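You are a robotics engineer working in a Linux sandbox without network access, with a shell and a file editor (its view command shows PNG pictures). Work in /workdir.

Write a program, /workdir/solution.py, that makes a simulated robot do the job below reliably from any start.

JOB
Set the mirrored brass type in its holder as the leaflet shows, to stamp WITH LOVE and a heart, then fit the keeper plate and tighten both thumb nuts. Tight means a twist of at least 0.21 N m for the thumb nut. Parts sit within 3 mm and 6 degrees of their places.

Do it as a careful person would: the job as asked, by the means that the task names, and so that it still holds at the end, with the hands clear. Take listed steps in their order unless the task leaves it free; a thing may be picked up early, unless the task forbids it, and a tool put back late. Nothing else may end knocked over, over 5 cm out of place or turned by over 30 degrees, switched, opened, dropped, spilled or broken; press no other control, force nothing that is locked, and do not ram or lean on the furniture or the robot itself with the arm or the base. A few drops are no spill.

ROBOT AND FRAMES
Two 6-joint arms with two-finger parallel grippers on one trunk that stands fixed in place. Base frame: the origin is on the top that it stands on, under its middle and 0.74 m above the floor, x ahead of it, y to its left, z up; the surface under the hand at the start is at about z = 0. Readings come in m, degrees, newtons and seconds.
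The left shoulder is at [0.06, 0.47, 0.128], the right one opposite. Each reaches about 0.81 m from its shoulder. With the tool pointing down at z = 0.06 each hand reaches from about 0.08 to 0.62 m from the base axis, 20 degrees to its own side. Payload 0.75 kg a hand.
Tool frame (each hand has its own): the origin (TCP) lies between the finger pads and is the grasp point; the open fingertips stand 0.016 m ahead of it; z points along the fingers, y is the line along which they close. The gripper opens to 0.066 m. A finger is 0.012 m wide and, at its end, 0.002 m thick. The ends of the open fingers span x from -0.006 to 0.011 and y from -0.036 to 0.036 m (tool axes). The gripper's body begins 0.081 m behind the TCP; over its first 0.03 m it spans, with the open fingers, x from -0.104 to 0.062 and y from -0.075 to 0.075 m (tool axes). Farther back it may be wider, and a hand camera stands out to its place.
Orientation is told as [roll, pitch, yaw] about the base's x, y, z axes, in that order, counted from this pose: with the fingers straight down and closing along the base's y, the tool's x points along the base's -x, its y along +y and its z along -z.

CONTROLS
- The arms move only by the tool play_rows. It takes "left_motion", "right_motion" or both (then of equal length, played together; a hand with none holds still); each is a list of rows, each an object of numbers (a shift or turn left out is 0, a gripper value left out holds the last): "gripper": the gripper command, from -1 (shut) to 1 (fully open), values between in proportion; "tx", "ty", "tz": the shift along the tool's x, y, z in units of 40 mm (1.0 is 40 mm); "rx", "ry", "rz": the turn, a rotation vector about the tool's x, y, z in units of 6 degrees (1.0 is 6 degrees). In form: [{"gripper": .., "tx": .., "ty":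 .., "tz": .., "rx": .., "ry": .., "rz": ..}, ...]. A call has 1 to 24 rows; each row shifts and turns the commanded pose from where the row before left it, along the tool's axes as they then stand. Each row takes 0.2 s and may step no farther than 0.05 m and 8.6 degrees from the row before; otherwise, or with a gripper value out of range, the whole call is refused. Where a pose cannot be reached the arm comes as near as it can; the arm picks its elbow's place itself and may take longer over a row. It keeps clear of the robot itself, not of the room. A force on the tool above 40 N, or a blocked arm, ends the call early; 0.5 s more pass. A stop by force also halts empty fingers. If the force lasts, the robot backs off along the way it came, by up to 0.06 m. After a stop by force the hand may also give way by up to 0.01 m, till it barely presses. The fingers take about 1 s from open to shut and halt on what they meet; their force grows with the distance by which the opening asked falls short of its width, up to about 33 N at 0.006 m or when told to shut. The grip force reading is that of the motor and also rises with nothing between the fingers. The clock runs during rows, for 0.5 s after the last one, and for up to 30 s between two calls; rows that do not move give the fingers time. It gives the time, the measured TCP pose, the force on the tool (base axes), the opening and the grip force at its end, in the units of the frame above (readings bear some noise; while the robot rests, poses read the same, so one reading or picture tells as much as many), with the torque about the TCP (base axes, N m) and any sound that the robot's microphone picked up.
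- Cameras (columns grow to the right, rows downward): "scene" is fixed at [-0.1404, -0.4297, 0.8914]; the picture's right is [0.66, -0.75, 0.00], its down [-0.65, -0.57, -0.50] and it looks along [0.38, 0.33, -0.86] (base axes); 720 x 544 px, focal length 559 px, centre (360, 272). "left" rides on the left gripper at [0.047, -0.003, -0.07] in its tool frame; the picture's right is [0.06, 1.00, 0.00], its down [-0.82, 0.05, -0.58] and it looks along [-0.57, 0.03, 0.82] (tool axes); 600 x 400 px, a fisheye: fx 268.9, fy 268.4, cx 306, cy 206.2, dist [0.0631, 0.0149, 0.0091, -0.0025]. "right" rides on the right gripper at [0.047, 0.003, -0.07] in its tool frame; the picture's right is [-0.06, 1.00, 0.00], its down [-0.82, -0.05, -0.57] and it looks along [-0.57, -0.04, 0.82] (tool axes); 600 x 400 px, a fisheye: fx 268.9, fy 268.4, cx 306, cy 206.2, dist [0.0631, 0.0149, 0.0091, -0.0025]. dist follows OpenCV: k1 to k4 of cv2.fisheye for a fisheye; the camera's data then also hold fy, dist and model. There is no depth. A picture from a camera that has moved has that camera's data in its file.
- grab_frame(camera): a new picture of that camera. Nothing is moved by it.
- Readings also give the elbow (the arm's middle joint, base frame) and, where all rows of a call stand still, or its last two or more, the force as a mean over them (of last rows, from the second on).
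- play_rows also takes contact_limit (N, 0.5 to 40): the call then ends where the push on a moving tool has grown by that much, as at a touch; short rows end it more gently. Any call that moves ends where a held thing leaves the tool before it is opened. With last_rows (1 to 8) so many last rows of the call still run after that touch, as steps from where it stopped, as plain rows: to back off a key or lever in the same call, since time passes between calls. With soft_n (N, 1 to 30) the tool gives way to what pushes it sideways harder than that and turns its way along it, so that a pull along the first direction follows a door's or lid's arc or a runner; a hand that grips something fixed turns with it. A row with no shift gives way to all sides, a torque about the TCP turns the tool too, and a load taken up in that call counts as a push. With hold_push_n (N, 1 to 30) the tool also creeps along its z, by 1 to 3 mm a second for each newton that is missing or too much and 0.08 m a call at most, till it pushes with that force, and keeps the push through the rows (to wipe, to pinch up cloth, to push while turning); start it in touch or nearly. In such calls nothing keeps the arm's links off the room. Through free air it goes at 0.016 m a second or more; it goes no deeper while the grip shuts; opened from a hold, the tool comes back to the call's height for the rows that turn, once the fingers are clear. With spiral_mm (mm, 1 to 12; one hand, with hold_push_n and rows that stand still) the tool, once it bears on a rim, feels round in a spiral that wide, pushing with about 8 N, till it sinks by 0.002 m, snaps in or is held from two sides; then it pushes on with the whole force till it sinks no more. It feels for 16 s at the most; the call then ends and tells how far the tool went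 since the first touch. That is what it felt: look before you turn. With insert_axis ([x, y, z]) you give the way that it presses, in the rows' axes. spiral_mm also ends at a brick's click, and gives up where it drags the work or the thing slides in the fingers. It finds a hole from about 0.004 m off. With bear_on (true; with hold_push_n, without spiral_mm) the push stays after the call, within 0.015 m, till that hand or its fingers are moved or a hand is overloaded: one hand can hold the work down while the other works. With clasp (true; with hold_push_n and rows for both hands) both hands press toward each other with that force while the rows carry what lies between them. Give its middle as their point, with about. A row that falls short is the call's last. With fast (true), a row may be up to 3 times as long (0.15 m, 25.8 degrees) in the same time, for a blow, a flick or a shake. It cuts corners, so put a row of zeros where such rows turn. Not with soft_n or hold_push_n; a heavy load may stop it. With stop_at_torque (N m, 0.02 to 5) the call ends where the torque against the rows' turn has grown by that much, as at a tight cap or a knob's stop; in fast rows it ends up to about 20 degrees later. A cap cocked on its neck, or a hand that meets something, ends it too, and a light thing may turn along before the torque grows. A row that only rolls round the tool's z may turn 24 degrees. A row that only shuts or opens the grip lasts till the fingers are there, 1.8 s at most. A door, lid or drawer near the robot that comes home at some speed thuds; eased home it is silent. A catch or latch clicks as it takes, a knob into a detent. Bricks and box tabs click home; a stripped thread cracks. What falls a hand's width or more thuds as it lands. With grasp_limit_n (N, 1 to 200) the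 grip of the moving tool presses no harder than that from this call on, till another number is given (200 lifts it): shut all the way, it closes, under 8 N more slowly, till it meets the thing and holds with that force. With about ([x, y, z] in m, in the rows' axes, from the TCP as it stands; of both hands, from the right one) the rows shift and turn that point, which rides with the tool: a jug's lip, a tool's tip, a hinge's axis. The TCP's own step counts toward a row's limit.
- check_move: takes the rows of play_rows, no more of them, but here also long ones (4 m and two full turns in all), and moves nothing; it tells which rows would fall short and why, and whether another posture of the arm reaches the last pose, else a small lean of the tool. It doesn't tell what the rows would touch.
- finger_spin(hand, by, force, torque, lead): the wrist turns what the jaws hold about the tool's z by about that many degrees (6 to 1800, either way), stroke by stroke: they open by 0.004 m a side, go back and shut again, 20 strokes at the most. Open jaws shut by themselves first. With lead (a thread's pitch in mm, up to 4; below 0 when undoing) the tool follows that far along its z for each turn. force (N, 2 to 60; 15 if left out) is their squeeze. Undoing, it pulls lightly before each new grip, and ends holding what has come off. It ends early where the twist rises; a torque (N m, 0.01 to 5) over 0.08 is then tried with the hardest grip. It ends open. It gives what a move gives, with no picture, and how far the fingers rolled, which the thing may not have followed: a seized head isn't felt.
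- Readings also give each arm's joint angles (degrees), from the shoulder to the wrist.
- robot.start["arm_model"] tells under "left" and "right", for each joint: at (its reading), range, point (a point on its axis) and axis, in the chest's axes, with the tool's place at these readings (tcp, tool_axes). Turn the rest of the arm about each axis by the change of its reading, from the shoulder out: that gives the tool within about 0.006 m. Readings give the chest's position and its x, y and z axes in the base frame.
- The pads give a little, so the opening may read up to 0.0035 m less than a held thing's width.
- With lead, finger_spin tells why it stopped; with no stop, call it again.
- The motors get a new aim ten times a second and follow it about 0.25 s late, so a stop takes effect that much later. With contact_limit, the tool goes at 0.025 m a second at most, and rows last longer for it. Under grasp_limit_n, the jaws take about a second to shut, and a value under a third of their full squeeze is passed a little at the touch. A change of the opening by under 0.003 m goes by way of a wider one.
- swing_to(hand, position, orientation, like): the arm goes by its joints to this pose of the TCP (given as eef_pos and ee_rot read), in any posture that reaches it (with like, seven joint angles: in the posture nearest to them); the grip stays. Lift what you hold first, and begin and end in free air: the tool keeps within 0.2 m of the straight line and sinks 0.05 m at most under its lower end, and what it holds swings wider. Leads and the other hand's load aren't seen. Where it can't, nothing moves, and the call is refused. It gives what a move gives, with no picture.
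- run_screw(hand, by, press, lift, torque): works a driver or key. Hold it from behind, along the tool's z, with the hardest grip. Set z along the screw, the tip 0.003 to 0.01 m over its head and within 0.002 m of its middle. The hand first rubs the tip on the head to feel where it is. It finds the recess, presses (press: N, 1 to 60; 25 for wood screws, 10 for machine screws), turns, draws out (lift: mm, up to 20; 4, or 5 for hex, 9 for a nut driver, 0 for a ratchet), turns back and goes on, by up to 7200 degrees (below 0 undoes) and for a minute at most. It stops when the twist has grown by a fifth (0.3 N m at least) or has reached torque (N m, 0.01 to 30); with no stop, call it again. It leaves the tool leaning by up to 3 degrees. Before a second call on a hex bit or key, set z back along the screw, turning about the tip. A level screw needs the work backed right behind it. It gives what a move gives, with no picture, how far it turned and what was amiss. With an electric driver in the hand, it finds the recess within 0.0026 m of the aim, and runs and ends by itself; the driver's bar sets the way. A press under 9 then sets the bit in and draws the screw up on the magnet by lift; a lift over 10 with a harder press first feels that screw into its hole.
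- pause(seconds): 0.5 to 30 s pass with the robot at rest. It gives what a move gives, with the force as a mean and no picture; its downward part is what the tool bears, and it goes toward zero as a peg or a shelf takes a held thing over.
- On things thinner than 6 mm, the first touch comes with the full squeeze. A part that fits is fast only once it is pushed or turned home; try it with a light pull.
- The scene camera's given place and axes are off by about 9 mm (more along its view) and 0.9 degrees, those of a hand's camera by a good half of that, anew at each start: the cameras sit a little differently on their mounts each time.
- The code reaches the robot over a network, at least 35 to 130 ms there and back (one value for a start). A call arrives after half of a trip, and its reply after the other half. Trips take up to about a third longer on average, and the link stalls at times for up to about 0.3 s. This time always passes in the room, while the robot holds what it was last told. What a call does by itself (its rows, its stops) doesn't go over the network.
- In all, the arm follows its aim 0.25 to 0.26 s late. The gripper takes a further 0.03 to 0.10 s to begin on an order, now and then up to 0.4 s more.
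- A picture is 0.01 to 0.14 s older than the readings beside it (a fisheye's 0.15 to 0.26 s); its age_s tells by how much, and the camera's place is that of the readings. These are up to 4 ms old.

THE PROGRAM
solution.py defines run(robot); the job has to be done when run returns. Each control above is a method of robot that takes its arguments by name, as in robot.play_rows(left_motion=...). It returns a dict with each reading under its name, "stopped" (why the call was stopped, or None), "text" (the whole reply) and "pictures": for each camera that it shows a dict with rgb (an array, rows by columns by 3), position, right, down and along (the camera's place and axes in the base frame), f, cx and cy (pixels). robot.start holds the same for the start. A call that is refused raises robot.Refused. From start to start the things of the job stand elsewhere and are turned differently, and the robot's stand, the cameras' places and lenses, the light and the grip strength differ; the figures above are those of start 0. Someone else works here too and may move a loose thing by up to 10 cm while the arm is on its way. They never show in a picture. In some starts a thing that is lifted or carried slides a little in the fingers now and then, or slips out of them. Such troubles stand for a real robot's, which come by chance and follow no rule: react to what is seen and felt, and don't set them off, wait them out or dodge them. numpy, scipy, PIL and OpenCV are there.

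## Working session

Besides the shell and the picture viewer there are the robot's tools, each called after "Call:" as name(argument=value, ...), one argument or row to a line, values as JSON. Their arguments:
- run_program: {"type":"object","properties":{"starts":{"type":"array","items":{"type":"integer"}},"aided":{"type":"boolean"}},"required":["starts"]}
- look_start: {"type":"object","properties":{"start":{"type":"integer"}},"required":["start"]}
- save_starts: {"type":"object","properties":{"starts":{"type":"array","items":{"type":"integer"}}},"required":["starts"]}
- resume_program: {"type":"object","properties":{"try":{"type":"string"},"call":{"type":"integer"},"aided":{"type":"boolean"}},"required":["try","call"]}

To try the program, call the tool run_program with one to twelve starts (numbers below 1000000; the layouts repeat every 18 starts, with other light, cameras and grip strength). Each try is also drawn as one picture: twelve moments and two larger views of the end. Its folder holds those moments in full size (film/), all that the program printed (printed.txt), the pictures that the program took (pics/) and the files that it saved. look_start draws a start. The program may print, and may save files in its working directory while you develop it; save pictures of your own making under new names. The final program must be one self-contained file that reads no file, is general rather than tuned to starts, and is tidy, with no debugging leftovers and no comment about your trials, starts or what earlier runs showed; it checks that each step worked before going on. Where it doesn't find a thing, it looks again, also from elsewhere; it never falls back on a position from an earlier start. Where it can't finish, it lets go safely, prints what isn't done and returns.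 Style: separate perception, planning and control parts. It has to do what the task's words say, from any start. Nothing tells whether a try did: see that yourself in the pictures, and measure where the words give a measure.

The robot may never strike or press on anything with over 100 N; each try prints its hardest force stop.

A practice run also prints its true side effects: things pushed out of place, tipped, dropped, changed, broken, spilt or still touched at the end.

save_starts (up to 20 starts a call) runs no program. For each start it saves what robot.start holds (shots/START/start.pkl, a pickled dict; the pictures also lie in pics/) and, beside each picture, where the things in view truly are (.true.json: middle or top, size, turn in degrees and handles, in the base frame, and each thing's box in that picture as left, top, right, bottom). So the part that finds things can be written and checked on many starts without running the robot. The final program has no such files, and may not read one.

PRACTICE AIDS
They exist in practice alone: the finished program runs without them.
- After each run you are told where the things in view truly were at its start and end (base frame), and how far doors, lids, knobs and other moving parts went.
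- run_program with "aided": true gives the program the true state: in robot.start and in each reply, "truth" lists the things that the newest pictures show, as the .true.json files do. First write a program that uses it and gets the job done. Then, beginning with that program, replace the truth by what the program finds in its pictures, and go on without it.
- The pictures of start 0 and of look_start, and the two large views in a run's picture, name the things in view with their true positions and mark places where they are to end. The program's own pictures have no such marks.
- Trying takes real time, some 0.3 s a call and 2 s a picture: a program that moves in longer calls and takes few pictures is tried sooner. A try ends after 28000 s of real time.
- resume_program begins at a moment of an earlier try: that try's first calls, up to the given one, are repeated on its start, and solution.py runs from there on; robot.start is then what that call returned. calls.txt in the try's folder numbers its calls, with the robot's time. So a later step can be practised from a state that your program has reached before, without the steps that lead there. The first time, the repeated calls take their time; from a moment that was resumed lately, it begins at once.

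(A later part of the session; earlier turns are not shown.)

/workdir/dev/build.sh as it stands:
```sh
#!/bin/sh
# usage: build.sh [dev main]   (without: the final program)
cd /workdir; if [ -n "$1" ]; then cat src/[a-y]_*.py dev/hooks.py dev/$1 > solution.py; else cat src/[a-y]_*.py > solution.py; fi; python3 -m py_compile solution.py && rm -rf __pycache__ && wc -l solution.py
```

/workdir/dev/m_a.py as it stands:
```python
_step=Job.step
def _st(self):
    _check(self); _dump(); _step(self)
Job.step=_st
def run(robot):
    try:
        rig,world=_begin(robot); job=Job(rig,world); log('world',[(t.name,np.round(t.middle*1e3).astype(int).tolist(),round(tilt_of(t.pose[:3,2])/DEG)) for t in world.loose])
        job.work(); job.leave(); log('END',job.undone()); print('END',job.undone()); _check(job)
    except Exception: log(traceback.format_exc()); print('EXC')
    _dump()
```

```bash
cd /workdir; cat src/f_world.py
```

```text
# ======================================================================================
# Perception: what is where
# ======================================================================================

TABLE = ((-0.06, 0.57), (-0.56, 0.56))
HOLDER_TRUST = stiffness(2 * MM, 0.7 * MM, 0.4 * MM, [0.15 * DEG] * 2, 1.5 * DEG)
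PUSHED = stiffness([8 * MM] * 2, 0.5 * MM, [0.2 * DEG] * 2, 4 * DEG)
IN_FINGERS = stiffness(3 * MM, 0.5 * MM, 2 * MM, 3 * DEG, 7 * DEG, 2 * DEG)
PAD = shift(3.5 * MM, 0, 13 * MM)  # where the fingers hold a thing, in the tool frame


def slot_pose(index):
    """The place of a block of the row, in the holder's frame."""
    return shift(0, (index - (len(ROW) - 1) / 2) * PITCH, SLOT_FLOOR)


def gap_between(first, second):
    """By how much two poses of the holder or of the keeper differ at the studs."""
    return length(apply(first, STUDS) - apply(second, STUDS)).max()


class World:
    """The things on the table, as far as they have been seen."""

    def __init__(self, poses, leaflet, feet):
        self.board, self.leaflet = poses["board"], leaflet
        self.holder = Thing(HOLDER, poses["holder"], "holder")
        self.keeper = Thing(KEEPER, poses["keeper"], "keeper")
        self.anchor = poses["holder"]  # the holder's pose as it was seen from many sides
        self.loose = []  # blocks and nuts that lie about
        self.row = []  # the blocks in the slot, from right to left
        self.fitted = []  # the keeper and the nuts, once they are on the holder
        self.travel = {}  # how far each nut on a stud has yet to run down
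        self.tight = []  # the nuts that have been tightened
        self.mirages = []  # what looked like a nut but was none
        self.fixtures = [(self.board, [BOARD] + RESTS), (leaflet, [box(20, 215, -10, 310, x=17)]),
                         (np.eye(4), POST_FOOT), (POST_LEAN, POST)]
        self.fixtures += [(shift(foot[0], foot[1], 0), ARM_FOOT) for foot in feet]

    @property
    def blocks(self):
        return [thing for thing in self.loose if thing.shape is not NUT]

    @property
    def nuts(self):
        return [thing for thing in self.loose if thing.shape is NUT]

    @property
    def holder_shape(self):
        return CLOSED_HOLDER if self.keeper in self.fitted else OPEN_HOLDER

    def solids(self, without=()):
        """Poses and boxes of everything that may be in the way."""
        things = dict.fromkeys([self.holder, self.keeper] + self.loose + self.row + self.fitted)
        return (self.fixtures + [(self.holder.pose, STUDS)]
                + [(t.pose, t.shape.solid) for t in things if t not in without])

    def ground(self, points):
        """Height of what lies under points: the table, the board, the holder's rails or slot, or the keeper."""
        height = np.zeros(points.shape[:-1])
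        for where, top in ((self.board, BOARD[1]), (self.holder.pose, (22 * MM, 128 * MM, RAIL_TOP)),
                           (self.holder.pose, (11 * MM, SLOT_HALF, SLOT_FLOOR)),
                           (self.keeper.pose, (21 * MM, 128 * MM, KEEPER.height))):
            local = apply(inverse(where), points)
            over = (np.abs(local[..., :2]) < top[:2]).all(-1)
            height = np.where(over, points[..., 2] - local[..., 2] + top[2], height)
        return height

    def taken(self, points):
        """Which points lie in grey things or behind the leaflet."""
        local = apply(inverse(self.leaflet), points)
        result = (local[..., 0] > -8 * MM) & (np.abs(local[..., 1]) < 0.225)
        things = self.nuts + self.mirages + (self.fitted[1:] if self.fitted else [self.holder, self.keeper])
        for where, boxes in self.fixtures[2:] + [(thing.pose, thing.shape.solid) for thing in things]:
            result |= box_distance(apply(inverse(where), points), np.array(boxes)).min(-1) < 11 * MM
        return result

    def forget(self, thing):
        for things in self.loose, self.row, self.fitted:
            if thing in things:
                things.remove(thing)

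    def find_bars(self, pictures):
        """Finds the holder and the keeper anew, in case that they have been moved."""
        where = find_bar(pictures, self.holder_shape, self.board, HOLDER_HEIGHTS, hints=[self.anchor])
        if where is None:
            raise Setback("the holder is not to be seen")
        self.anchor = where if where[:3, 0] @ self.anchor[:3, 0] > 0 else where @ pose(rot_z(180 * DEG))
        self.move_holder(self.anchor)
        if self.keeper not in self.fitted:
            found = find_bar(pictures, KEEPER, self.board, KEEPER_HEIGHTS, where, [self.keeper.pose])
            self.keeper.pose = self.keeper.pose if found is None else found

    def take_stock(self, pictures, area=TABLE):
        """Forgets what the pictures no longer show in an area and adds what is new there."""
        for thing in list(self.loose):
            views = best_views(pictures, thing.middle, 3)
            if views and all(low < v < high for v, (low, high) in zip(thing.middle, area)):
                if not self.refit(thing, views, (5, 2.5), 3 * MM):
                    self.loose.remove(thing)
        for block in find_blocks(pictures, area, self.ground, self.blocks + self.row):
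            if not self.taken(block.middle[None])[0] or block.middle[0] < self.leaflet[0, 3] + 0.01:
                self.name_block(block, best_views(pictures, block.middle + 15 * MM * UP, 3))
                self.loose.append(block)
        wanted = 2 - sum(thing.shape is NUT for thing in self.loose + self.fitted)
        for nut in find_nuts(pictures, area, self.ground, self.taken)[:wanted] if wanted > 0 else []:
            self.add_nut(nut)

    def add_nut(self, nut):
        """Notes a nut that has been seen, on a stud or lying about."""
        self.forget(nut)
        local = inverse(self.holder.pose) @ nut.pose
        aside = length(np.abs(local[:2, 3]) - (0, STUD_OFFSET))
        if self.fitted and aside / (11 * MM) + tilt_of(local[:3, 2]) / (30 * DEG) < 1:
            self.fitted.append(nut)
            self.travel[nut] = np.clip(local[2, 3] - KEEPER_TOP, 0, THREAD_LENGTH)
        else:
            self.loose.append(nut)

    def refit(self, thing, pictures, reaches, within):
        """Fits a loose thing anew; false if it is not seen within this distance of its place."""
        near = [t for t in self.loose if t is not thing and length(t.middle - thing.middle) < 60 * MM]
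        views = [p.without([t for t in near if length(t.middle - p.camera[:3, 3])
                            < length(thing.middle - p.camera[:3, 3])]) for p in pictures]
        trial = copy.copy(thing)
        if thing.shape is NUT:
            trial.pose, merit = fit_nut(views, [thing.pose], square(within, 1 * MM), ON_TABLE)
            seen = merit > 0.7
        else:
            seen = fit_block(views, trial, reaches, trust_about(thing.pose, ON_TABLE)) > 0.4
        if not seen or length(trial.middle - thing.middle) > within:
            return False
        thing.pose = trial.pose
        return True

    def name_block(self, block, pictures):
        """Reads the letter of a standing block; gives by how much it beats the next likeliest."""
        if not block.standing or not pictures:
            return 0.0
        if block.shape is BLANK:
            block.name = "blank"
            return 1.0
        readings = read_letter(pictures, block.pose)
        first, second = sorted(readings, key=lambda name: -readings[name][0])[:2]
        block.name = first if readings[first][0] > 0.6 else None
        block.pose = readings[first][1] if block.name else block.pose
        return (readings[first][0] - readings[second][0]) / (1.02 - readings[second][0]) if block.name else 0.0

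    def examine(self, thing, picture):
        """Measures a loose thing from close by; false if it is not there."""
        if thing is self.keeper:
            where, share = fit_shape([picture.without(self.loose)], KEEPER, thing.pose, (8, 4, 2), HOLDER_TRUST)
            thing.pose = where if share > 0.5 else thing.pose
            return share > 0.5
        if thing.shape is NUT:
            # From straight above, a collar may give away a nut that is upside down; how it leans hardly shows.
            guesses = [thing.pose] + [flipped(thing.pose)] * (thing.standing and not thing.sure)
            where, merit = fit_nut([picture], guesses, square(12 * MM, 1.5 * MM), ON_TABLE)
            log('   loose', round(merit, 2), round(tilt_of(thing.pose[:3, 2]) / DEG), round(tilt_of(where[:3, 2]) / DEG))
            seen = merit > (0.8 if thing.standing else 0.55)
            thing.pose = where if seen else thing.pose
            return seen
        name, thing.name = thing.name, None
        there = thing.standing and self.refit(thing, [picture], (9, 4, 2.5), 5 * MM)
        if not there or thing.shape is BLANK:
            others = [block for block in self.blocks + self.row if block is not thing]
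            found, area = search_block([picture], thing.middle, self.ground, others)
            if area < 100:
                thing.name = name
                return False
            if length(found.middle - thing.middle) < 9 * MM and thing.views:
                found, _ = search_block([picture] + thing.views, thing.middle, self.ground, others)
            thing.shape, thing.pose, thing.views = found.shape, found.pose, found.views
        thing.views = thing.views + [picture]
        lead = self.name_block(thing, [picture])
        thing.sure = lead > 0.5 or (thing.sure and thing.name == name)
        self.refit(thing, [picture], (3, 2), 5 * MM)
        return True

    def refit_bar(self, pictures, shape, where):
        """Fits the holder or the keeper, which may have been pushed, to pictures that show both its ends."""
        views = [picture.without(self.loose + self.row + self.fitted[1:]) for picture in pictures]
        return max((fit_shape(views, shape, where @ shift(0, along * MM, 0), (12, 6, 3, 2), PUSHED)
                    for along in (0, 8, -8)), key=lambda fit: fit[1])

    def examine_keeper(self, pictures):
        """Measures the loose keeper; false if it is not there."""
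        where, share = self.refit_bar(pictures, KEEPER, self.keeper.pose)
        log('  keeper seen', round(share, 2), step_between(self.keeper.pose, where)/([MM]*3+[DEG]*3))
        if share > 0.6 and gap_between(where, self.keeper.pose) > 1.5 * MM:
            self.keeper.pose = where
        return share > 0.6

    def anchor_holder(self, pictures):
        """Measures the holder from several sides; false if it is not there."""
        where, share = self.refit_bar(pictures, self.holder_shape, self.anchor)
        log('  ANCHOR', round(share, 2), step_between(self.anchor, where)/([MM]*3+[DEG]*3))
        if share > 0.45 and gap_between(where, self.anchor) > 1.5 * MM:
            self.anchor = where
        self.move_holder(self.anchor)
        return share > 0.45

    def examine_around(self, thing, picture):
        """Measures the blocks next to a thing."""
        for other in self.blocks:
            if other is not thing and length(other.middle - thing.middle) < 45 * MM:
                self.refit(other, [picture], (4, 2.5), 3 * MM)

    def move_holder(self, where):
        change = where @ inverse(self.holder.pose)
        self.holder.pose = where
        for thing in self.row + self.fitted:
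            thing.pose = change @ thing.pose

    def examine_holder(self, picture, held=(), wary=False):
        """Measures the open holder from close by; false if it is not there or, to the wary, may have been pushed."""
        def likeness(start):
            return fit_shape(views, OPEN_HOLDER, start, (6, 3, 2), HOLDER_TRUST)[1]

        self.move_holder(self.anchor)
        views = [picture.without([*self.row, *self.loose, *held])]
        where, share = fit_shape(views, HOLDER, self.anchor, (6, 3, 2), HOLDER_TRUST)
        log('  holder', step_between(self.anchor, where)/([MM]*3+[DEG]*3), round(share, 2))
        for along in (0, 8 * MM, -8 * MM) if wary else ():
            pushed, _ = fit_shape(views, OPEN_HOLDER, self.anchor @ shift(0, along, 0), (20, 10, 5), PUSHED)
            if gap_between(pushed, where) > 2.5 * MM and likeness(pushed) > likeness(where) + 0.04:
                log('  PUSHED?', step_between(self.anchor, pushed)/([MM]*3+[DEG]*3), likeness(pushed), likeness(where))
                return False
        self.move_holder(where if share > 0.33 else self.anchor)
        return share > 0.33

    def pin_holder(self, point):
        """Moves the holder so that the nearer stud is at a point; the other one moves least."""
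        x, y, _ = apply(inverse(self.holder.pose), point)
        end = math.copysign(STUD_OFFSET, y)
        self.anchor = self.holder.pose @ pose(rot_z(-x / (2 * end)), (x / 2, y - end, 0))
        self.move_holder(self.anchor)

    def examine_stud(self, picture, seat):
        """Measures the stud whose tip is at a seat; false if it is not there."""
        tip = find_stud(picture, self.holder.pose @ seat)
        if tip is not None:
            self.pin_holder(tip)
        return tip is not None

    def examine_row(self, picture, blocks):
        """Measures blocks in the slot by their letters; gives those that were not seen there."""
        def measure(block):
            for along in 0, -3 * MM, 3 * MM:
                upright = self.holder.pose @ shift(0, along, 0) @ self.seat(block)
                likeness, where = read_letter([picture], upright, (0,), [block.name])[block.name]
                trial = Thing(LETTER, where, block.name)
                if likeness > (0.8 if along else 0.7) and fit_glyph([picture], trial) > 0.5:
                    block.pose = trial.pose
                    return True
            return False

        return [block for block in blocks if block.shape is LETTER and not measure(block)]

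    def examine_nut(self, picture, nut):
        """Measures a nut on its stud; false if it is not seen to sit square there."""
        expected = self.on_stud(nut)
        where, merit = fit_nut([picture], [expected, flipped(expected)], square(7 * MM, 1 * MM), ON_TABLE)
        log('  nut', np.round([merit, where[2, 2]], 2), step_between(expected, where)[:3] / MM)
        seen = merit > 0.8 and where[2, 2] > 0
        if seen:
            self.pin_holder(where[:3, 3])
        nut.pose = self.on_stud(nut)
        return seen

    def on_stud(self, nut):
        """The pose that a nut should have on its stud."""
        stud = math.copysign(STUD_OFFSET, self.seat(nut)[1, 3])
        return self.holder.pose @ shift(0, stud, KEEPER_TOP + max(self.travel[nut], 0))

    def run_down(self, nut, angle):
        """Notes that a nut has been turned clockwise by an angle."""
        before = max(self.travel[nut], 0)
        self.travel[nut] = min(self.travel[nut] - THREAD * angle / (360 * DEG), THREAD_LENGTH)
        nut.pose = nut.pose @ shift(0, 0, max(self.travel[nut], 0) - before)

    def seat(self, block):
        """The pose, in the holder's frame, of a block that stands on the floor of the slot."""
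        local = inverse(self.holder.pose) @ block.pose
        return pose(rot_z(heading(local[:3, 0])), (local[0, 3], local[1, 3], SLOT_FLOOR))


def examine_held(thing, picture):
    """Measures how a thing sits in the fingers; false if it is not seen there."""
    tool = picture.camera @ inverse(picture.eye.mount)
    trust = trust_about(thing.pose, IN_FINGERS, tool @ PAD)
    if thing.shape is KEEPER:
        # Only its far end is seen, which is too little to tell a small shift along its length.
        trust, fits = trust + stiffness(1, 0.03 * MM, 1, 1, 0.5 * DEG, 1), []
        for along, tip in itertools.product((0, -4, 4, -8, 8), (0, -3, 3)):
            start = thing.pose @ shift(0, along * MM, 0) @ pose(rot_x(tip * DEG))
            where, share = fit_shape([picture], KEEPER, start, (12, 6, 3, 2), trust)
            fits.append((share - 0.05 * (along != 0), where))
        share, where = max(fits, key=lambda fit: fit[0])
        thing.pose = where if share > 0.5 else thing.pose
        return share > 0.5
    if thing.shape is NUT:
        pad = tool @ PAD
        guesses = [pad @ pose(rot_y(angle * DEG)) @ inverse(pad) @ thing.pose for angle in (0, 14, -14, 28, -28)]
        offsets = np.arange(-8, 9)[:, None] * MM * tool[:3, 0]
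        where, merit = fit_nut([picture], guesses, offsets, IN_FINGERS + stiffness([1] * 3, [2 * DEG] * 3), pad)
        log('   nut held', round(merit, 2))
        thing.pose = where if merit > 0.7 else thing.pose
        return merit > 0.7
    for reaches in (7, 3, 2), (20, 12, 6, 3, 2):
        trial = copy.copy(thing)
        if fit_block([picture], trial, reaches, trust) > 0.5:
            thing.pose = trial.pose
            return True
    return False
```

```bash
cd /workdir/dev; ./build.sh m_a.py; cat lg.sh sm.sh
```

```text
2781 solution.py
#!/bin/sh
# lg.sh run pattern [from] [to]: compact log lines
sed -e 's/ cpu=[0-9]*//' -e "s/finger_spin {'hand': '\(.\)[a-z]*', 'by': \([-0-9]*\)[.0-9]*, 'torque': \([.0-9]*\), [^}]*}/SPIN \1 \2 \3/" -e 's/ *fingers rolled//' -e 's/ \/ stopped.*//' -e 's/\([0-9]\.[0-9][0-9]\)[0-9]*/\1/g' -e 's/  */ /g' /workdir/runs/$1/log.txt | awk -v a=${3:-0} -v b=${4:-99999} '{n=substr($1,2)+0} n>=a&&n<=b' | grep -E "$2" | cut -c1-${W:-200}
#!/bin/sh
# sm.sh run-number: setbacks etc. of a batch
for d in /workdir/runs/$1_start*; do r=$(basename $d); echo "== $r"; W=${W:-110} /workdir/dev/lg.sh $r 'SETBACK|pulled|END|PUSHED|thud|crack|Error' | sed -e 's/ t=[0-9]*//' -e 's/SETBACK /S /' | grep -v "arm was stopped: stopped in row .*held thing\|STOP.*held thing" | awk '{k=$0; sub(/^\[[0-9]* *\]/,"",k); if(k!=p) print; p=k}' | head -${H:-14}; done
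```

Call:
run_program(
  starts=[74,75,76,77,78,79,80,81,82,83,87,89],
)

```text
start 74: the program ran to its end; ended at 1122 s after 620 calls; force stops 0; side effects: none; picture: runs/032_start74/film.png
truly, at the start (base frame, m): steel type holder middle [0.204, 0.052, 0.027], turned -90.0 degrees; letter w type block middle [0.094, 0.346, 0.017], turned -170.0 degrees; letter i type block middle [0.123, -0.264, 0.007], turned -173.0 degrees; letter t type block middle [0.368, -0.129, 0.025], turned -109.0 degrees; letter h type block middle [0.129, 0.05, 0.007], turned 26.0 degrees; blank type block middle [0.262, 0.345, 0.021], turned 152.0 degrees; letter l type block middle [0.143, -0.195, 0.017], turned -97.0 degrees; letter o type block middle [0.117, 0.108, 0.017], turned 36.0 degrees; letter v type block middle [0.248, -0.28, 0.007], turned -69.0 degrees; letter e type block middle [0.203, -0.248, 0.025], turned -134.0 degrees; heart type block middle [0.154, 0.229, 0.025], turned 0.0 degrees; black keeper plate middle [0.292, 0.052, 0.023], turned -90.0 degrees; thumb nut middle [0.329, 0.358, 0.015], turned -118.0 degrees; thumb nut middle [0.384, -0.054, 0.015], turned -55.0 degrees; letter s type block middle [0.301, 0.252, 0.025], turned -90.0 degrees; type board middle [0.272, 0.052, 0.01], turned -90.0 degrees
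truly, at the end (base frame, m): steel type holder middle [0.203, 0.051, 0.027], turned -90.0 degrees; letter w type block middle [0.203, -0.014, 0.039], turned -90.0 degrees; letter i type block middle [0.203, 0.0, 0.039], turned -90.0 degrees; letter t type block middle [0.203, 0.014, 0.039], turned -90.0 degrees; letter h type block middle [0.203, 0.03, 0.039], turned -90.0 degrees; blank type block middle [0.203, 0.044, 0.035], turned 90.0 degrees; letter l type block middle [0.203, 0.058, 0.039], turned -90.0 degrees; letter o type block middle [0.203, 0.072, 0.039], turned 90.0 degrees; letter v type block middle [0.203, 0.086, 0.039], turned -90.0 degrees; letter e type block middle [0.203, 0.1, 0.039], turned -90.0 degrees; heart type block middle [0.202, 0.115, 0.039], turned -90.0 degrees; black keeper plate middle [0.202, 0.051, 0.032], turned -90.0 degrees; thumb nut middle [0.203, 0.163, 0.041], turned -178.0 degrees; thumb nut middle [0.203, -0.061, 0.041], turned -79.0 degrees; letter a type block middle [0.191, 0.282, 0.025], turned -90.0 degrees; letter n type block middle [0.246, 0.252, 0.025], turned -90.0 degrees
END []

start 75: the program ran to its end; ended at 907 s after 494 calls; force stops 0; side effects: none; picture: runs/032_start75/film.png
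truly, at the start (base frame, m): steel type holder middle [0.202, 0.01, 0.027], turned -90.0 degrees; letter w type block middle [0.351, -0.019, 0.025], turned 17.0 degrees; letter i type block middle [0.114, -0.021, 0.017], turned 14.0 degrees; letter t type block middle [0.377, -0.2, 0.025], turned 20.0 degrees; letter h type block middle [0.317, -0.191, 0.025], turned 115.0 degrees; blank type block middle [0.094, 0.198, 0.013], turned 97.0 degrees; letter l type block middle [0.289, -0.34, 0.007], turned 116.0 degrees; letter o type block middle [0.392, 0.351, 0.017], turned 115.0 degrees; letter v type block middle [0.377, -0.253, 0.025], turned -66.0 degrees; letter e type block middle [0.347, -0.088, 0.025], turned 140.0 degrees; heart type block middle [0.112, 0.276, 0.007], turned -155.0 degrees; black keeper plate middle [0.29, 0.01, 0.023], turned -90.0 degrees; thumb nut middle [0.397, 0.051, 0.011], turned 172.0 degrees; thumb nut middle [0.369, 0.135, 0.015], turned -73.0 degrees; type board middle [0.27, 0.01, 0.01], turned -90.0 degrees; type leaflet middle [0.554, 0.008, 0.133], turned -89.0 degrees
truly, at the end (base frame, m): steel type holder middle [0.202, 0.01, 0.027], turned -90.0 degrees; letter w type block middle [0.203, -0.055, 0.039], turned -90.0 degrees; letter i type block middle [0.202, -0.041, 0.039], turned 91.0 degrees; letter t type block middle [0.202, -0.027, 0.039], turned -90.0 degrees; letter h type block middle [0.202, -0.012, 0.039], turned 89.0 degrees; blank type block middle [0.202, 0.002, 0.035], turned 90.0 degrees; letter l type block middle [0.202, 0.016, 0.039], turned -90.0 degrees; letter o type block middle [0.202, 0.03, 0.039], turned 90.0 degrees; letter v type block middle [0.202, 0.045, 0.039], turned -89.0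 degrees; letter e type block middle [0.202, 0.059, 0.039], turned -89.0 degrees; heart type block middle [0.202, 0.075, 0.039], turned -90.0 degrees; black keeper plate middle [0.202, 0.01, 0.032], turned -90.0 degrees; thumb nut middle [0.203, 0.122, 0.041], turned 122.0 degrees; thumb nut middle [0.202, -0.102, 0.041], turned 84.0 degrees; letter a type block middle [0.19, 0.24, 0.025], turned -90.0 degrees; letter n type block middle [0.245, 0.21, 0.025], turned -90.0 degrees
END []

start 76: the program ran to its end; ended at 861 s after 483 calls; force stops 0; side effects: none; picture: runs/032_start76/film.png
truly, at the start (base frame, m): steel type holder middle [0.145, -0.019, 0.026], turned 82.0 degrees; letter w type block middle [0.23, 0.092, 0.025], turned -115.0 degrees; letter i type block middle [0.118, -0.31, 0.007], turned -166.0 degrees; letter t type block middle [0.312, -0.151, 0.025], turned -36.0 degrees; letter h type block middle [0.363, -0.24, 0.025], turned 142.0 degrees; blank type block middle [0.337, -0.017, 0.021], turned 137.0 degrees; letter l type block middle [0.241, -0.14, 0.025], turned 69.0 degrees; letter o type block middle [0.065, 0.324, 0.017], turned 6.0 degrees; letter v type block middle [0.244, -0.097, 0.025], turned -8.0 degrees; letter e type block middle [0.384, -0.289, 0.025], turned -39.0 degrees; heart type block middle [0.089, 0.247, 0.017], turned -98.0 degrees; black keeper plate middle [0.29, 0.01, 0.023], turned -90.0 degrees; thumb nut middle [0.058, 0.122, 0.007], turned -6.0 degrees; thumb nut middle [0.2, 0.156, 0.015], turned -145.0 degrees; letter s type block middle [0.3, 0.21, 0.025], turned -90.0 degrees; letter n type block middle [0.245, 0.21, 0.025], turned -90.0 degrees
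truly, at the end (base frame, m): steel type holder middle [0.14, -0.018, 0.026], turned 83.0 degrees; letter w type block middle [0.131, -0.082, 0.036], turned -97.0 degrees; letter i type block middle [0.132, -0.068, 0.036], turned -97.0 degrees; letter t type block middle [0.134, -0.054, 0.036], turned -97.0 degrees; letter h type block middle [0.135, -0.04, 0.037], turned -97.0 degrees; blank type block middle [0.138, -0.026, 0.033], turned 83.0 degrees; letter l type block middle [0.139, -0.012, 0.037], turned -97.0 degrees; letter o type block middle [0.14, 0.002, 0.037], turned 83.0 degrees; letter v type block middle [0.142, 0.017, 0.038], turned -97.0 degrees; letter e type block middle [0.143, 0.031, 0.038], turned -97.0 degrees; heart type block middle [0.145, 0.046, 0.038], turned -97.0 degrees; black keeper plate middle [0.138, -0.017, 0.031], turned -97.0 degrees; thumb nut middle [0.125, -0.129, 0.038], turned -145.0 degrees; thumb nut middle [0.151, 0.093, 0.042], turned 157.0 degrees; letter a type block middle [0.191, 0.24, 0.025], turned -90.0 degrees; letter n type block middle [0.246, 0.21, 0.025], turned -90.0 degrees
END []

start 77: the program ran to its end; ended at 1095 s after 607 calls; force stops 0; side effects: none; picture: runs/032_start77/film.png
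truly, at the start (base frame, m): steel type holder middle [0.252, 0.06, 0.027], turned -90.0 degrees; letter w type block middle [0.16, 0.3, 0.009], turned -90.0 degrees; letter i type block middle [0.154, -0.039, 0.017], turned 106.0 degrees; letter t type block middle [0.439, 0.108, 0.025], turned -42.0 degrees; letter h type block middle [0.431, -0.236, 0.025], turned 86.0 degrees; blank type block middle [0.111, 0.302, 0.013], turned 138.0 degrees; letter l type block middle [0.227, -0.335, 0.017], turned 128.0 degrees; letter o type block middle [0.262, 0.404, 0.007], turned 43.0 degrees; letter v type block middle [0.268, -0.259, 0.017], turned 90.0 degrees; letter e type block middle [0.405, -0.132, 0.025], turned 114.0 degrees; heart type block middle [0.141, 0.229, 0.017], turned -3.0 degrees; black keeper plate middle [0.34, 0.06, 0.023], turned -90.0 degrees; thumb nut middle [0.191, 0.185, 0.01], turned 164.0 degrees; thumb nut middle [0.393, 0.004, 0.015], turned -17.0 degrees; letter n type block middle [0.295, 0.26, 0.025], turned -90.0 degrees; letter s type block middle [0.35, 0.26, 0.025], turned -90.0 degrees
truly, at the end (base frame, m): steel type holder middle [0.252, 0.061, 0.027], turned -90.0 degrees; letter w type block middle [0.252, -0.004, 0.039], turned -90.0 degrees; letter i type block middle [0.252, 0.01, 0.039], turned 90.0 degrees; letter t type block middle [0.252, 0.025, 0.039], turned -90.0 degrees; letter h type block middle [0.252, 0.04, 0.039], turned 90.0 degrees; blank type block middle [0.252, 0.054, 0.035], turned 90.0 degrees; letter l type block middle [0.252, 0.068, 0.039], turned -90.0 degrees; letter o type block middle [0.252, 0.082, 0.039], turned 90.0 degrees; letter v type block middle [0.252, 0.096, 0.039],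 turned -90.0 degrees; letter e type block middle [0.252, 0.111, 0.039], turned -90.0 degrees; heart type block middle [0.252, 0.125, 0.039], turned -90.0 degrees; black keeper plate middle [0.252, 0.06, 0.032], turned -90.0 degrees; thumb nut middle [0.253, 0.173, 0.041], turned -11.0 degrees; thumb nut middle [0.252, -0.051, 0.041], turned 127.0 degrees; letter a type block middle [0.24, 0.29, 0.025], turned -90.0 degrees; letter n type block middle [0.295, 0.26, 0.025], turned -90.0 degrees
END []

start 78: the program ran to its end; ended at 1068 s after 592 calls; force stops 0; side effects: none; picture: runs/032_start78/film.png
truly, at the start (base frame, m): steel type holder middle [0.202, -0.04, 0.027], turned -90.0 degrees; letter w type block middle [0.22, 0.303, 0.009], turned -15.0 degrees; letter i type block middle [0.353, -0.159, 0.025], turned -133.0 degrees; letter t type block middle [0.413, -0.245, 0.007], turned 157.0 degrees; letter h type block middle [0.342, -0.266, 0.025], turned -75.0 degrees; blank type block middle [0.198, 0.296, 0.007], turned -97.0 degrees; letter l type block middle [0.002, -0.141, 0.017], turned 41.0 degrees; letter o type block middle [0.079, 0.234, 0.017], turned 75.0 degrees; letter v type block middle [0.124, -0.356, 0.007], turned -169.0 degrees; letter e type block middle [0.104, -0.086, 0.017], turned -110.0 degrees; heart type block middle [0.344, 0.25, 0.025], turned -78.0 degrees; black keeper plate middle [0.29, -0.04, 0.023], turned -90.0 degrees; thumb nut middle [0.102, 0.138, 0.007], turned -153.0 degrees; thumb nut middle [0.268, -0.413, 0.007], turned 113.0 degrees; type board middle [0.27, -0.04, 0.01], turned -90.0 degrees; letter s type block middle [0.3, 0.16, 0.025], turned -90.0 degrees
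truly, at the end (base frame, m): steel type holder middle [0.202, -0.04, 0.027], turned -90.0 degrees; letter w type block middle [0.201, -0.105, 0.039], turned -91.0 degrees; letter i type block middle [0.201, -0.091, 0.039], turned -91.0 degrees; letter t type block middle [0.201, -0.077, 0.039], turned -91.0 degrees; letter h type block middle [0.202, -0.062, 0.039], turned -91.0 degrees; blank type block middle [0.201, -0.047, 0.035], turned -90.0 degrees; letter l type block middle [0.201, -0.032, 0.039], turned -89.0 degrees; letter o type block middle [0.202, -0.018, 0.039], turned -90.0 degrees; letter v type block middle [0.201, -0.004, 0.039], turned -90.0 degrees; letter e type block middle [0.202, 0.01, 0.039], turned -90.0 degrees; heart type block middle [0.202, 0.025, 0.039], turned -90.0 degrees; black keeper plate middle [0.201, -0.04, 0.032], turned -90.0 degrees; thumb nut middle [0.202, 0.072, 0.041], turned -175.0 degrees; thumb nut middle [0.201, -0.152, 0.041], turned 142.0 degrees; letter a type block middle [0.19, 0.19, 0.025], turned -90.0 degrees; letter n type block middle [0.245, 0.16, 0.025], turned -90.0 degrees
END []

start 79: the program ran to its end; ended at 1771 s after 1019 calls; force stops 9, the hardest at 46 N; side effects: none; picture: runs/032_start79/film.png
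truly, at the start (base frame, m): steel type holder middle [0.252, 0.06, 0.027], turned -90.0 degrees; letter w type block middle [0.434, 0.112, 0.025], turned -28.0 degrees; letter i type block middle [0.08, -0.07, 0.017], turned -120.0 degrees; letter t type block middle [0.303, -0.288, 0.017], turned -97.0 degrees; letter h type block middle [0.388, -0.288, 0.009], turned 8.0 degrees; blank type block middle [0.224, 0.395, 0.013], turned -35.0 degrees; letter l type block middle [0.247, -0.28, 0.017], turned 21.0 degrees; letter o type block middle [0.288, 0.405, 0.017], turned 58.0 degrees; letter v type block middle [0.334, -0.22, 0.025], turned -70.0 degrees; letter e type block middle [0.4, -0.137, 0.025], turned 164.0 degrees; heart type block middle [0.117, 0.262, 0.017], turned -54.0 degrees; black keeper plate middle [0.34, 0.06, 0.023], turned -90.0 degrees; thumb nut middle [0.4, -0.004, 0.015], turned 124.0 degrees; thumb nut middle [0.157, -0.269, 0.007], turned 8.0 degrees; type board middle [0.32, 0.06, 0.01], turned -90.0 degrees; letter n type block middle [0.295, 0.26, 0.025], turned -90.0 degrees
truly, at the end (base frame, m): steel type holder middle [0.256, 0.036, 0.027], turned -90.0 degrees; letter w type block middle [0.257, -0.029, 0.039], turned -90.0 degrees; letter i type block middle [0.257, -0.015, 0.039], turned 90.0 degrees; letter t type block middle [0.256, -0.001, 0.039], turned -90.0 degrees; letter h type block middle [0.257, 0.013, 0.039], turned 90.0 degrees; blank type block middle [0.257, 0.033, 0.029], turned 111.0 degrees; letter l type block middle [0.257, 0.053, 0.039], turned -90.0 degrees; letter o type block middle [0.257, 0.077, 0.029], turned 118.0 degrees; letter v type block middle [0.235, 0.222, 0.025], turned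 116.0 degrees; letter e type block middle [0.402, -0.141, 0.025], turned 164.0 degrees; heart type block middle [0.117, 0.262, 0.017], turned -54.0 degrees; black keeper plate middle [0.342, 0.056, 0.023], turned -90.0 degrees; thumb nut middle [0.402, -0.008, 0.015], turned 124.0 degrees; thumb nut middle [0.157, -0.269, 0.007], turned 8.0 degrees; letter a type block middle [0.241, 0.285, 0.025], turned -90.0 degrees; letter n type block middle [0.296, 0.256, 0.025], turned -90.0 degrees
END ['set V', 'set E', 'set heart', 'fit the keeper', 'tighten a nut', 'tighten a nut']

start 80: the program ran to its end; ended at 807 s after 455 calls; force stops 0; side effects: none; picture: runs/032_start80/film.png
truly, at the start (base frame, m): steel type holder middle [0.252, 0.06, 0.027], turned -90.0 degrees; letter w type block middle [0.419, 0.278, 0.025], turned 28.0 degrees; letter i type block middle [0.419, -0.246, 0.025], turned 57.0 degrees; letter t type block middle [0.284, -0.134, 0.025], turned -26.0 degrees; letter h type block middle [0.25, -0.228, 0.025], turned 98.0 degrees; blank type block middle [0.144, 0.14, 0.013], turned 158.0 degrees; letter l type block middle [0.396, 0.081, 0.025], turned -132.0 degrees; letter o type block middle [0.432, 0.093, 0.025], turned -162.0 degrees; letter v type block middle [0.345, -0.248, 0.025], turned 144.0 degrees; letter e type block middle [0.151, 0.023, 0.017], turned 32.0 degrees; heart type block middle [0.377, 0.288, 0.025], turned -98.0 degrees; black keeper plate middle [0.34, 0.06, 0.023], turned -90.0 degrees; thumb nut middle [0.431, 0.03, 0.015], turned -44.0 degrees; thumb nut middle [0.445, -0.116, 0.012], turned -63.0 degrees; type board middle [0.32, 0.06, 0.01], turned -90.0 degrees; letter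 n type block middle [0.295, 0.26, 0.025], turned -90.0 degrees
truly, at the end (base frame, m): steel type holder middle [0.252, 0.06, 0.027], turned -90.0 degrees; letter w type block middle [0.252, -0.004, 0.039], turned -90.0 degrees; letter i type block middle [0.252, 0.01, 0.039], turned 90.0 degrees; letter t type block middle [0.252, 0.024, 0.039], turned -90.0 degrees; letter h type block middle [0.252, 0.038, 0.039], turned 90.0 degrees; blank type block middle [0.252, 0.052, 0.035], turned 90.0 degrees; letter l type block middle [0.252, 0.066, 0.039], turned -90.0 degrees; letter o type block middle [0.252, 0.08, 0.039], turned 90.0 degrees; letter v type block middle [0.252, 0.095, 0.039], turned -90.0 degrees; letter e type block middle [0.252, 0.109, 0.039], turned -89.0 degrees; heart type block middle [0.252, 0.125, 0.039], turned -90.0 degrees; black keeper plate middle [0.251, 0.059, 0.032], turned -90.0 degrees; thumb nut middle [0.252, 0.172, 0.041], turned 98.0 degrees; thumb nut middle [0.252, -0.052, 0.041], turned -82.0 degrees; letter a type block middle [0.24, 0.29, 0.025], turned -90.0 degrees; letter n type block middle [0.295, 0.26, 0.025], turned -90.0 degrees
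END []

start 81: the program ran to its end; ended at 905 s after 501 calls; force stops 0; side effects: none; picture: runs/032_start81/film.png
truly, at the start (base frame, m): steel type holder middle [0.202, 0.06, 0.027], turned -90.0 degrees; letter w type block middle [0.384, 0.115, 0.025], turned -97.0 degrees; letter i type block middle [0.388, 0.068, 0.025], turned -83.0 degrees; letter t type block middle [0.232, -0.189, 0.025], turned 159.0 degrees; letter h type block middle [0.424, 0.045, 0.009], turned 105.0 degrees; blank type block middle [0.335, 0.049, 0.021], turned -86.0 degrees; letter l type block middle [0.117, -0.196, 0.009], turned 89.0 degrees; letter o type block middle [0.209, 0.419, 0.017], turned 63.0 degrees; letter v type block middle [0.207, -0.288, 0.017], turned -77.0 degrees; letter e type block middle [0.116, 0.054, 0.017], turned 89.0 degrees; heart type block middle [0.367, 0.399, 0.017], turned 68.0 degrees; black keeper plate middle [0.29, 0.06, 0.023], turned -90.0 degrees; thumb nut middle [0.075, 0.247, 0.007], turned 102.0 degrees; thumb nut middle [0.356, -0.025, 0.015], turned 113.0 degrees; letter s type block middle [0.3, 0.26, 0.025], turned -90.0 degrees; letter n type block middle [0.245, 0.26, 0.025], turned -90.0 degrees
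truly, at the end (base frame, m): steel type holder middle [0.202, 0.059, 0.027], turned -90.0 degrees; letter w type block middle [0.202, -0.005, 0.039], turned -90.0 degrees; letter i type block middle [0.202, 0.009, 0.039], turned -90.0 degrees; letter t type block middle [0.202, 0.024, 0.039], turned -90.0 degrees; letter h type block middle [0.202, 0.038, 0.039], turned -90.0 degrees; blank type block middle [0.202, 0.052, 0.035], turned -90.0 degrees; letter l type block middle [0.202, 0.066, 0.039], turned -90.0 degrees; letter o type block middle [0.202, 0.08, 0.039], turned 91.0 degrees; letter v type block middle [0.202, 0.095, 0.039], turned -90.0 degrees; letter e type block middle [0.202, 0.109, 0.039], turned -90.0 degrees; heart type block middle [0.202, 0.124, 0.039], turned -90.0 degrees; black keeper plate middle [0.203, 0.058, 0.032], turned -90.0 degrees; thumb nut middle [0.202, 0.171, 0.041], turned 99.0 degrees; thumb nut middle [0.202, -0.053, 0.041], turned 97.0 degrees; letter a type block middle [0.19, 0.29, 0.025], turned -90.0 degrees; letter n type block middle [0.245, 0.26, 0.025], turned -90.0 degrees
END []

start 82: the program ran to its end; ended at 1210 s after 652 calls; force stops 0; side effects: none; picture: runs/032_start82/film.png
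truly, at the start (base frame, m): steel type holder middle [0.152, 0.06, 0.027], turned -90.0 degrees; letter w type block middle [0.222, 0.355, 0.025], turned -54.0 degrees; letter i type block middle [0.081, 0.071, 0.017], turned -55.0 degrees; letter t type block middle [0.354, -0.212, 0.017], turned 111.0 degrees; letter h type block middle [0.063, -0.296, 0.017], turned -101.0 degrees; blank type block middle [0.104, 0.276, 0.021], turned 116.0 degrees; letter l type block middle [0.375, -0.029, 0.009], turned 105.0 degrees; letter o type block middle [0.334, 0.047, 0.025], turned -118.0 degrees; letter v type block middle [0.223, -0.249, 0.025], turned -140.0 degrees; letter e type block middle [0.141, -0.28, 0.007], turned -73.0 degrees; heart type block middle [0.381, 0.371, 0.017], turned 120.0 degrees; black keeper plate middle [0.24, 0.06, 0.023], turned -90.0 degrees; thumb nut middle [0.137, 0.345, 0.015], turned -31.0 degrees; thumb nut middle [0.178, -0.15, 0.015], turned -21.0 degrees; letter s type block middle [0.25, 0.26, 0.025], turned -90.0 degrees; type board middle [0.22, 0.06, 0.01], turned -90.0 degrees
truly, at the end (base frame, m): steel type holder middle [0.152, 0.061, 0.027], turned -90.0 degrees; letter w type block middle [0.152, -0.004, 0.039], turned -90.0 degrees; letter i type block middle [0.152, 0.011, 0.039], turned 90.0 degrees; letter t type block middle [0.152, 0.025, 0.039], turned -89.0 degrees; letter h type block middle [0.152, 0.039, 0.039], turned -89.0 degrees; blank type block middle [0.152, 0.053, 0.035], turned 91.0 degrees; letter l type block middle [0.152, 0.067, 0.039], turned -89.0 degrees; letter o type block middle [0.152, 0.082, 0.039], turned -90.0 degrees; letter v type block middle [0.151, 0.096, 0.039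], turned -90.0 degrees; letter e type block middle [0.151, 0.11, 0.039], turned -90.0 degrees; heart type block middle [0.151, 0.125, 0.039], turned -90.0 degrees; black keeper plate middle [0.152, 0.061, 0.032], turned -90.0 degrees; thumb nut middle [0.152, 0.173, 0.041], turned -114.0 degrees; thumb nut middle [0.152, -0.051, 0.041], turned -45.0 degrees; letter s type block middle [0.25, 0.26, 0.025], turned -90.0 degrees; letter n type block middle [0.195, 0.26, 0.025], turned -90.0 degrees
END []

start 83: the program ran to its end; ended at 828 s after 470 calls; force stops 0; side effects: none; picture: runs/032_start83/film.png
truly, at the start (base frame, m): steel type holder middle [0.252, 0.06, 0.027], turned -90.0 degrees; letter w type block middle [0.307, 0.358, 0.025], turned 48.0 degrees; letter i type block middle [0.158, -0.022, 0.009], turned -85.0 degrees; letter t type block middle [0.169, -0.294, 0.017], turned -22.0 degrees; letter h type block middle [0.426, -0.132, 0.025], turned 121.0 degrees; blank type block middle [0.292, 0.217, 0.021], turned 180.0 degrees; letter l type block middle [0.315, -0.258, 0.017], turned -86.0 degrees; letter o type block middle [0.412, 0.127, 0.025], turned 69.0 degrees; letter v type block middle [0.148, -0.123, 0.017], turned -137.0 degrees; letter e type block middle [0.291, -0.114, 0.025], turned -74.0 degrees; heart type block middle [0.349, 0.211, 0.025], turned 171.0 degrees; black keeper plate middle [0.34, 0.06, 0.023], turned -90.0 degrees; thumb nut middle [0.186, 0.438, 0.007], turned 67.0 degrees; thumb nut middle [0.331, -0.321, 0.007], turned 62.0 degrees; type board middle [0.32, 0.06, 0.01], turned -90.0 degrees; letter s type block middle [0.35, 0.26, 0.025], turned -90.0 degrees
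truly, at the end (base frame, m): steel type holder middle [0.251, 0.06, 0.027], turned -90.0 degrees; letter w type block middle [0.251, -0.005, 0.039], turned -90.0 degrees; letter i type block middle [0.251, 0.009, 0.039], turned 90.0 degrees; letter t type block middle [0.251, 0.023, 0.039], turned -90.0 degrees; letter h type block middle [0.251, 0.038, 0.039], turned 90.0 degrees; blank type block middle [0.251, 0.052, 0.035], turned 90.0 degrees; letter l type block middle [0.251, 0.067, 0.039], turned -90.0 degrees; letter o type block middle [0.251, 0.081, 0.039], turned 90.0 degrees; letter v type block middle [0.251, 0.095, 0.039], turned -90.0 degrees; letter e type block middle [0.251, 0.109, 0.039], turned -90.0 degrees; heart type block middle [0.251, 0.124, 0.039], turned -90.0 degrees; black keeper plate middle [0.25, 0.059, 0.032], turned -90.0 degrees; thumb nut middle [0.251, 0.172, 0.041], turned -113.0 degrees; thumb nut middle [0.251, -0.052, 0.041], turned 99.0 degrees; letter a type block middle [0.24, 0.29, 0.025], turned -90.0 degrees; letter n type block middle [0.295, 0.26, 0.025], turned -90.0 degrees
END []

start 87: the program ran to its end; ended at 994 s after 590 calls; force stops 0; side effects: none; picture: runs/032_start87/film.png
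truly, at the start (base frame, m): steel type holder middle [0.162, -0.099, 0.019], turned 88.0 degrees; letter w type block middle [0.234, 0.233, 0.025], turned -115.0 degrees; letter i type block middle [0.27, -0.093, 0.025], turned -63.0 degrees; letter t type block middle [0.465, -0.175, 0.007], turned -174.0 degrees; letter h type block middle [0.347, -0.33, 0.015], turned 13.0 degrees; blank type block middle [0.47, 0.056, 0.007], turned 31.0 degrees; letter l type block middle [0.426, -0.122, 0.025], turned 134.0 degrees; letter o type block middle [0.467, -0.02, 0.007], turned 139.0 degrees; letter v type block middle [0.258, -0.134, 0.025], turned 30.0 degrees; letter e type block middle [0.396, -0.002, 0.025], turned -154.0 degrees; heart type block middle [0.334, 0.312, 0.017], turned -167.0 degrees; black keeper plate middle [0.343, -0.039, 0.023], turned -90.0 degrees; thumb nut middle [0.417, 0.197, 0.015], turned -171.0 degrees; thumb nut middle [0.255, -0.031, 0.015], turned -134.0 degrees; letter n type block middle [0.297, 0.16, 0.025], turned -89.0 degrees; letter s type block middle [0.352, 0.161, 0.025], turned -89.0 degrees
truly, at the end (base frame, m): steel type holder middle [0.161, -0.099, 0.019], turned 88.0 degrees; letter w type block middle [0.159, -0.163, 0.031], turned -92.0 degrees; letter i type block middle [0.16, -0.149, 0.031], turned -92.0 degrees; letter t type block middle [0.16, -0.135, 0.031], turned -92.0 degrees; letter h type block middle [0.161, -0.119, 0.031], turned 87.0 degrees; blank type block middle [0.161, -0.105, 0.027], turned -93.0 degrees; letter l type block middle [0.162, -0.091, 0.031], turned -93.0 degrees; letter o type block middle [0.163, -0.077, 0.031], turned 87.0 degrees; letter v type block middle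 [0.163, -0.063, 0.031], turned -93.0 degrees; letter e type block middle [0.164, -0.049, 0.031], turned -93.0 degrees; heart type block middle [0.164, -0.034, 0.031], turned -92.0 degrees; black keeper plate middle [0.162, -0.098, 0.024], turned -93.0 degrees; thumb nut middle [0.166, 0.013, 0.033], turned 137.0 degrees; thumb nut middle [0.157, -0.211, 0.033], turned -149.0 degrees; letter a type block middle [0.241, 0.19, 0.025], turned -89.0 degrees; letter n type block middle [0.297, 0.16, 0.025], turned -89.0 degrees
END []

start 89: the program ran to its end; ended at 779 s after 458 calls; force stops 0; side effects: none; picture: runs/032_start89/film.png
truly, at the start (base frame, m): steel type holder middle [0.132, 0.026, 0.025], turned -71.0 degrees; letter w type block middle [0.121, 0.342, 0.017], turned 14.0 degrees; letter i type block middle [0.306, -0.294, 0.017], turned -17.0 degrees; letter t type block middle [0.165, -0.176, 0.025], turned 41.0 degrees; letter h type block middle [0.249, -0.203, 0.025], turned -42.0 degrees; blank type block middle [0.341, 0.269, 0.021], turned 33.0 degrees; letter l type block middle [0.218, -0.244, 0.025], turned 45.0 degrees; letter o type block middle [0.362, 0.144, 0.025], turned -146.0 degrees; letter v type block middle [0.277, -0.249, 0.025], turned 95.0 degrees; letter e type block middle [0.116, -0.176, 0.017], turned -57.0 degrees; heart type block middle [0.075, 0.337, 0.017], turned 179.0 degrees; black keeper plate middle [0.29, 0.06, 0.023], turned -90.0 degrees; thumb nut middle [0.345, 0.377, 0.011], turned 110.0 degrees; thumb nut middle [0.346, -0.003, 0.015], turned 11.0 degrees; type board middle [0.27, 0.06, 0.01], turned -90.0 degrees; letter s type block middle [0.3, 0.26, 0.025], turned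 -90.0 degrees
truly, at the end (base frame, m): steel type holder middle [0.13, 0.026, 0.025], turned -71.0 degrees; letter w type block middle [0.149, -0.036, 0.039], turned -71.0 degrees; letter i type block middle [0.144, -0.022, 0.038], turned 109.0 degrees; letter t type block middle [0.14, -0.009, 0.038], turned -71.0 degrees; letter h type block middle [0.135, 0.005, 0.037], turned -71.0 degrees; blank type block middle [0.131, 0.018, 0.033], turned -72.0 degrees; letter l type block middle [0.126, 0.032, 0.037], turned -71.0 degrees; letter o type block middle [0.122, 0.045, 0.036], turned 109.0 degrees; letter v type block middle [0.117, 0.059, 0.036], turned -71.0 degrees; letter e type block middle [0.113, 0.072, 0.035], turned -71.0 degrees; heart type block middle [0.108, 0.086, 0.035], turned -71.0 degrees; black keeper plate middle [0.129, 0.025, 0.031], turned -71.0 degrees; thumb nut middle [0.093, 0.132, 0.036], turned 11.0 degrees; thumb nut middle [0.164, -0.081, 0.043], turned 7.0 degrees; letter a type block middle [0.19, 0.29, 0.025], turned -90.0 degrees; letter n type block middle [0.245, 0.26, 0.025], turned -90.0 degrees
END []
```

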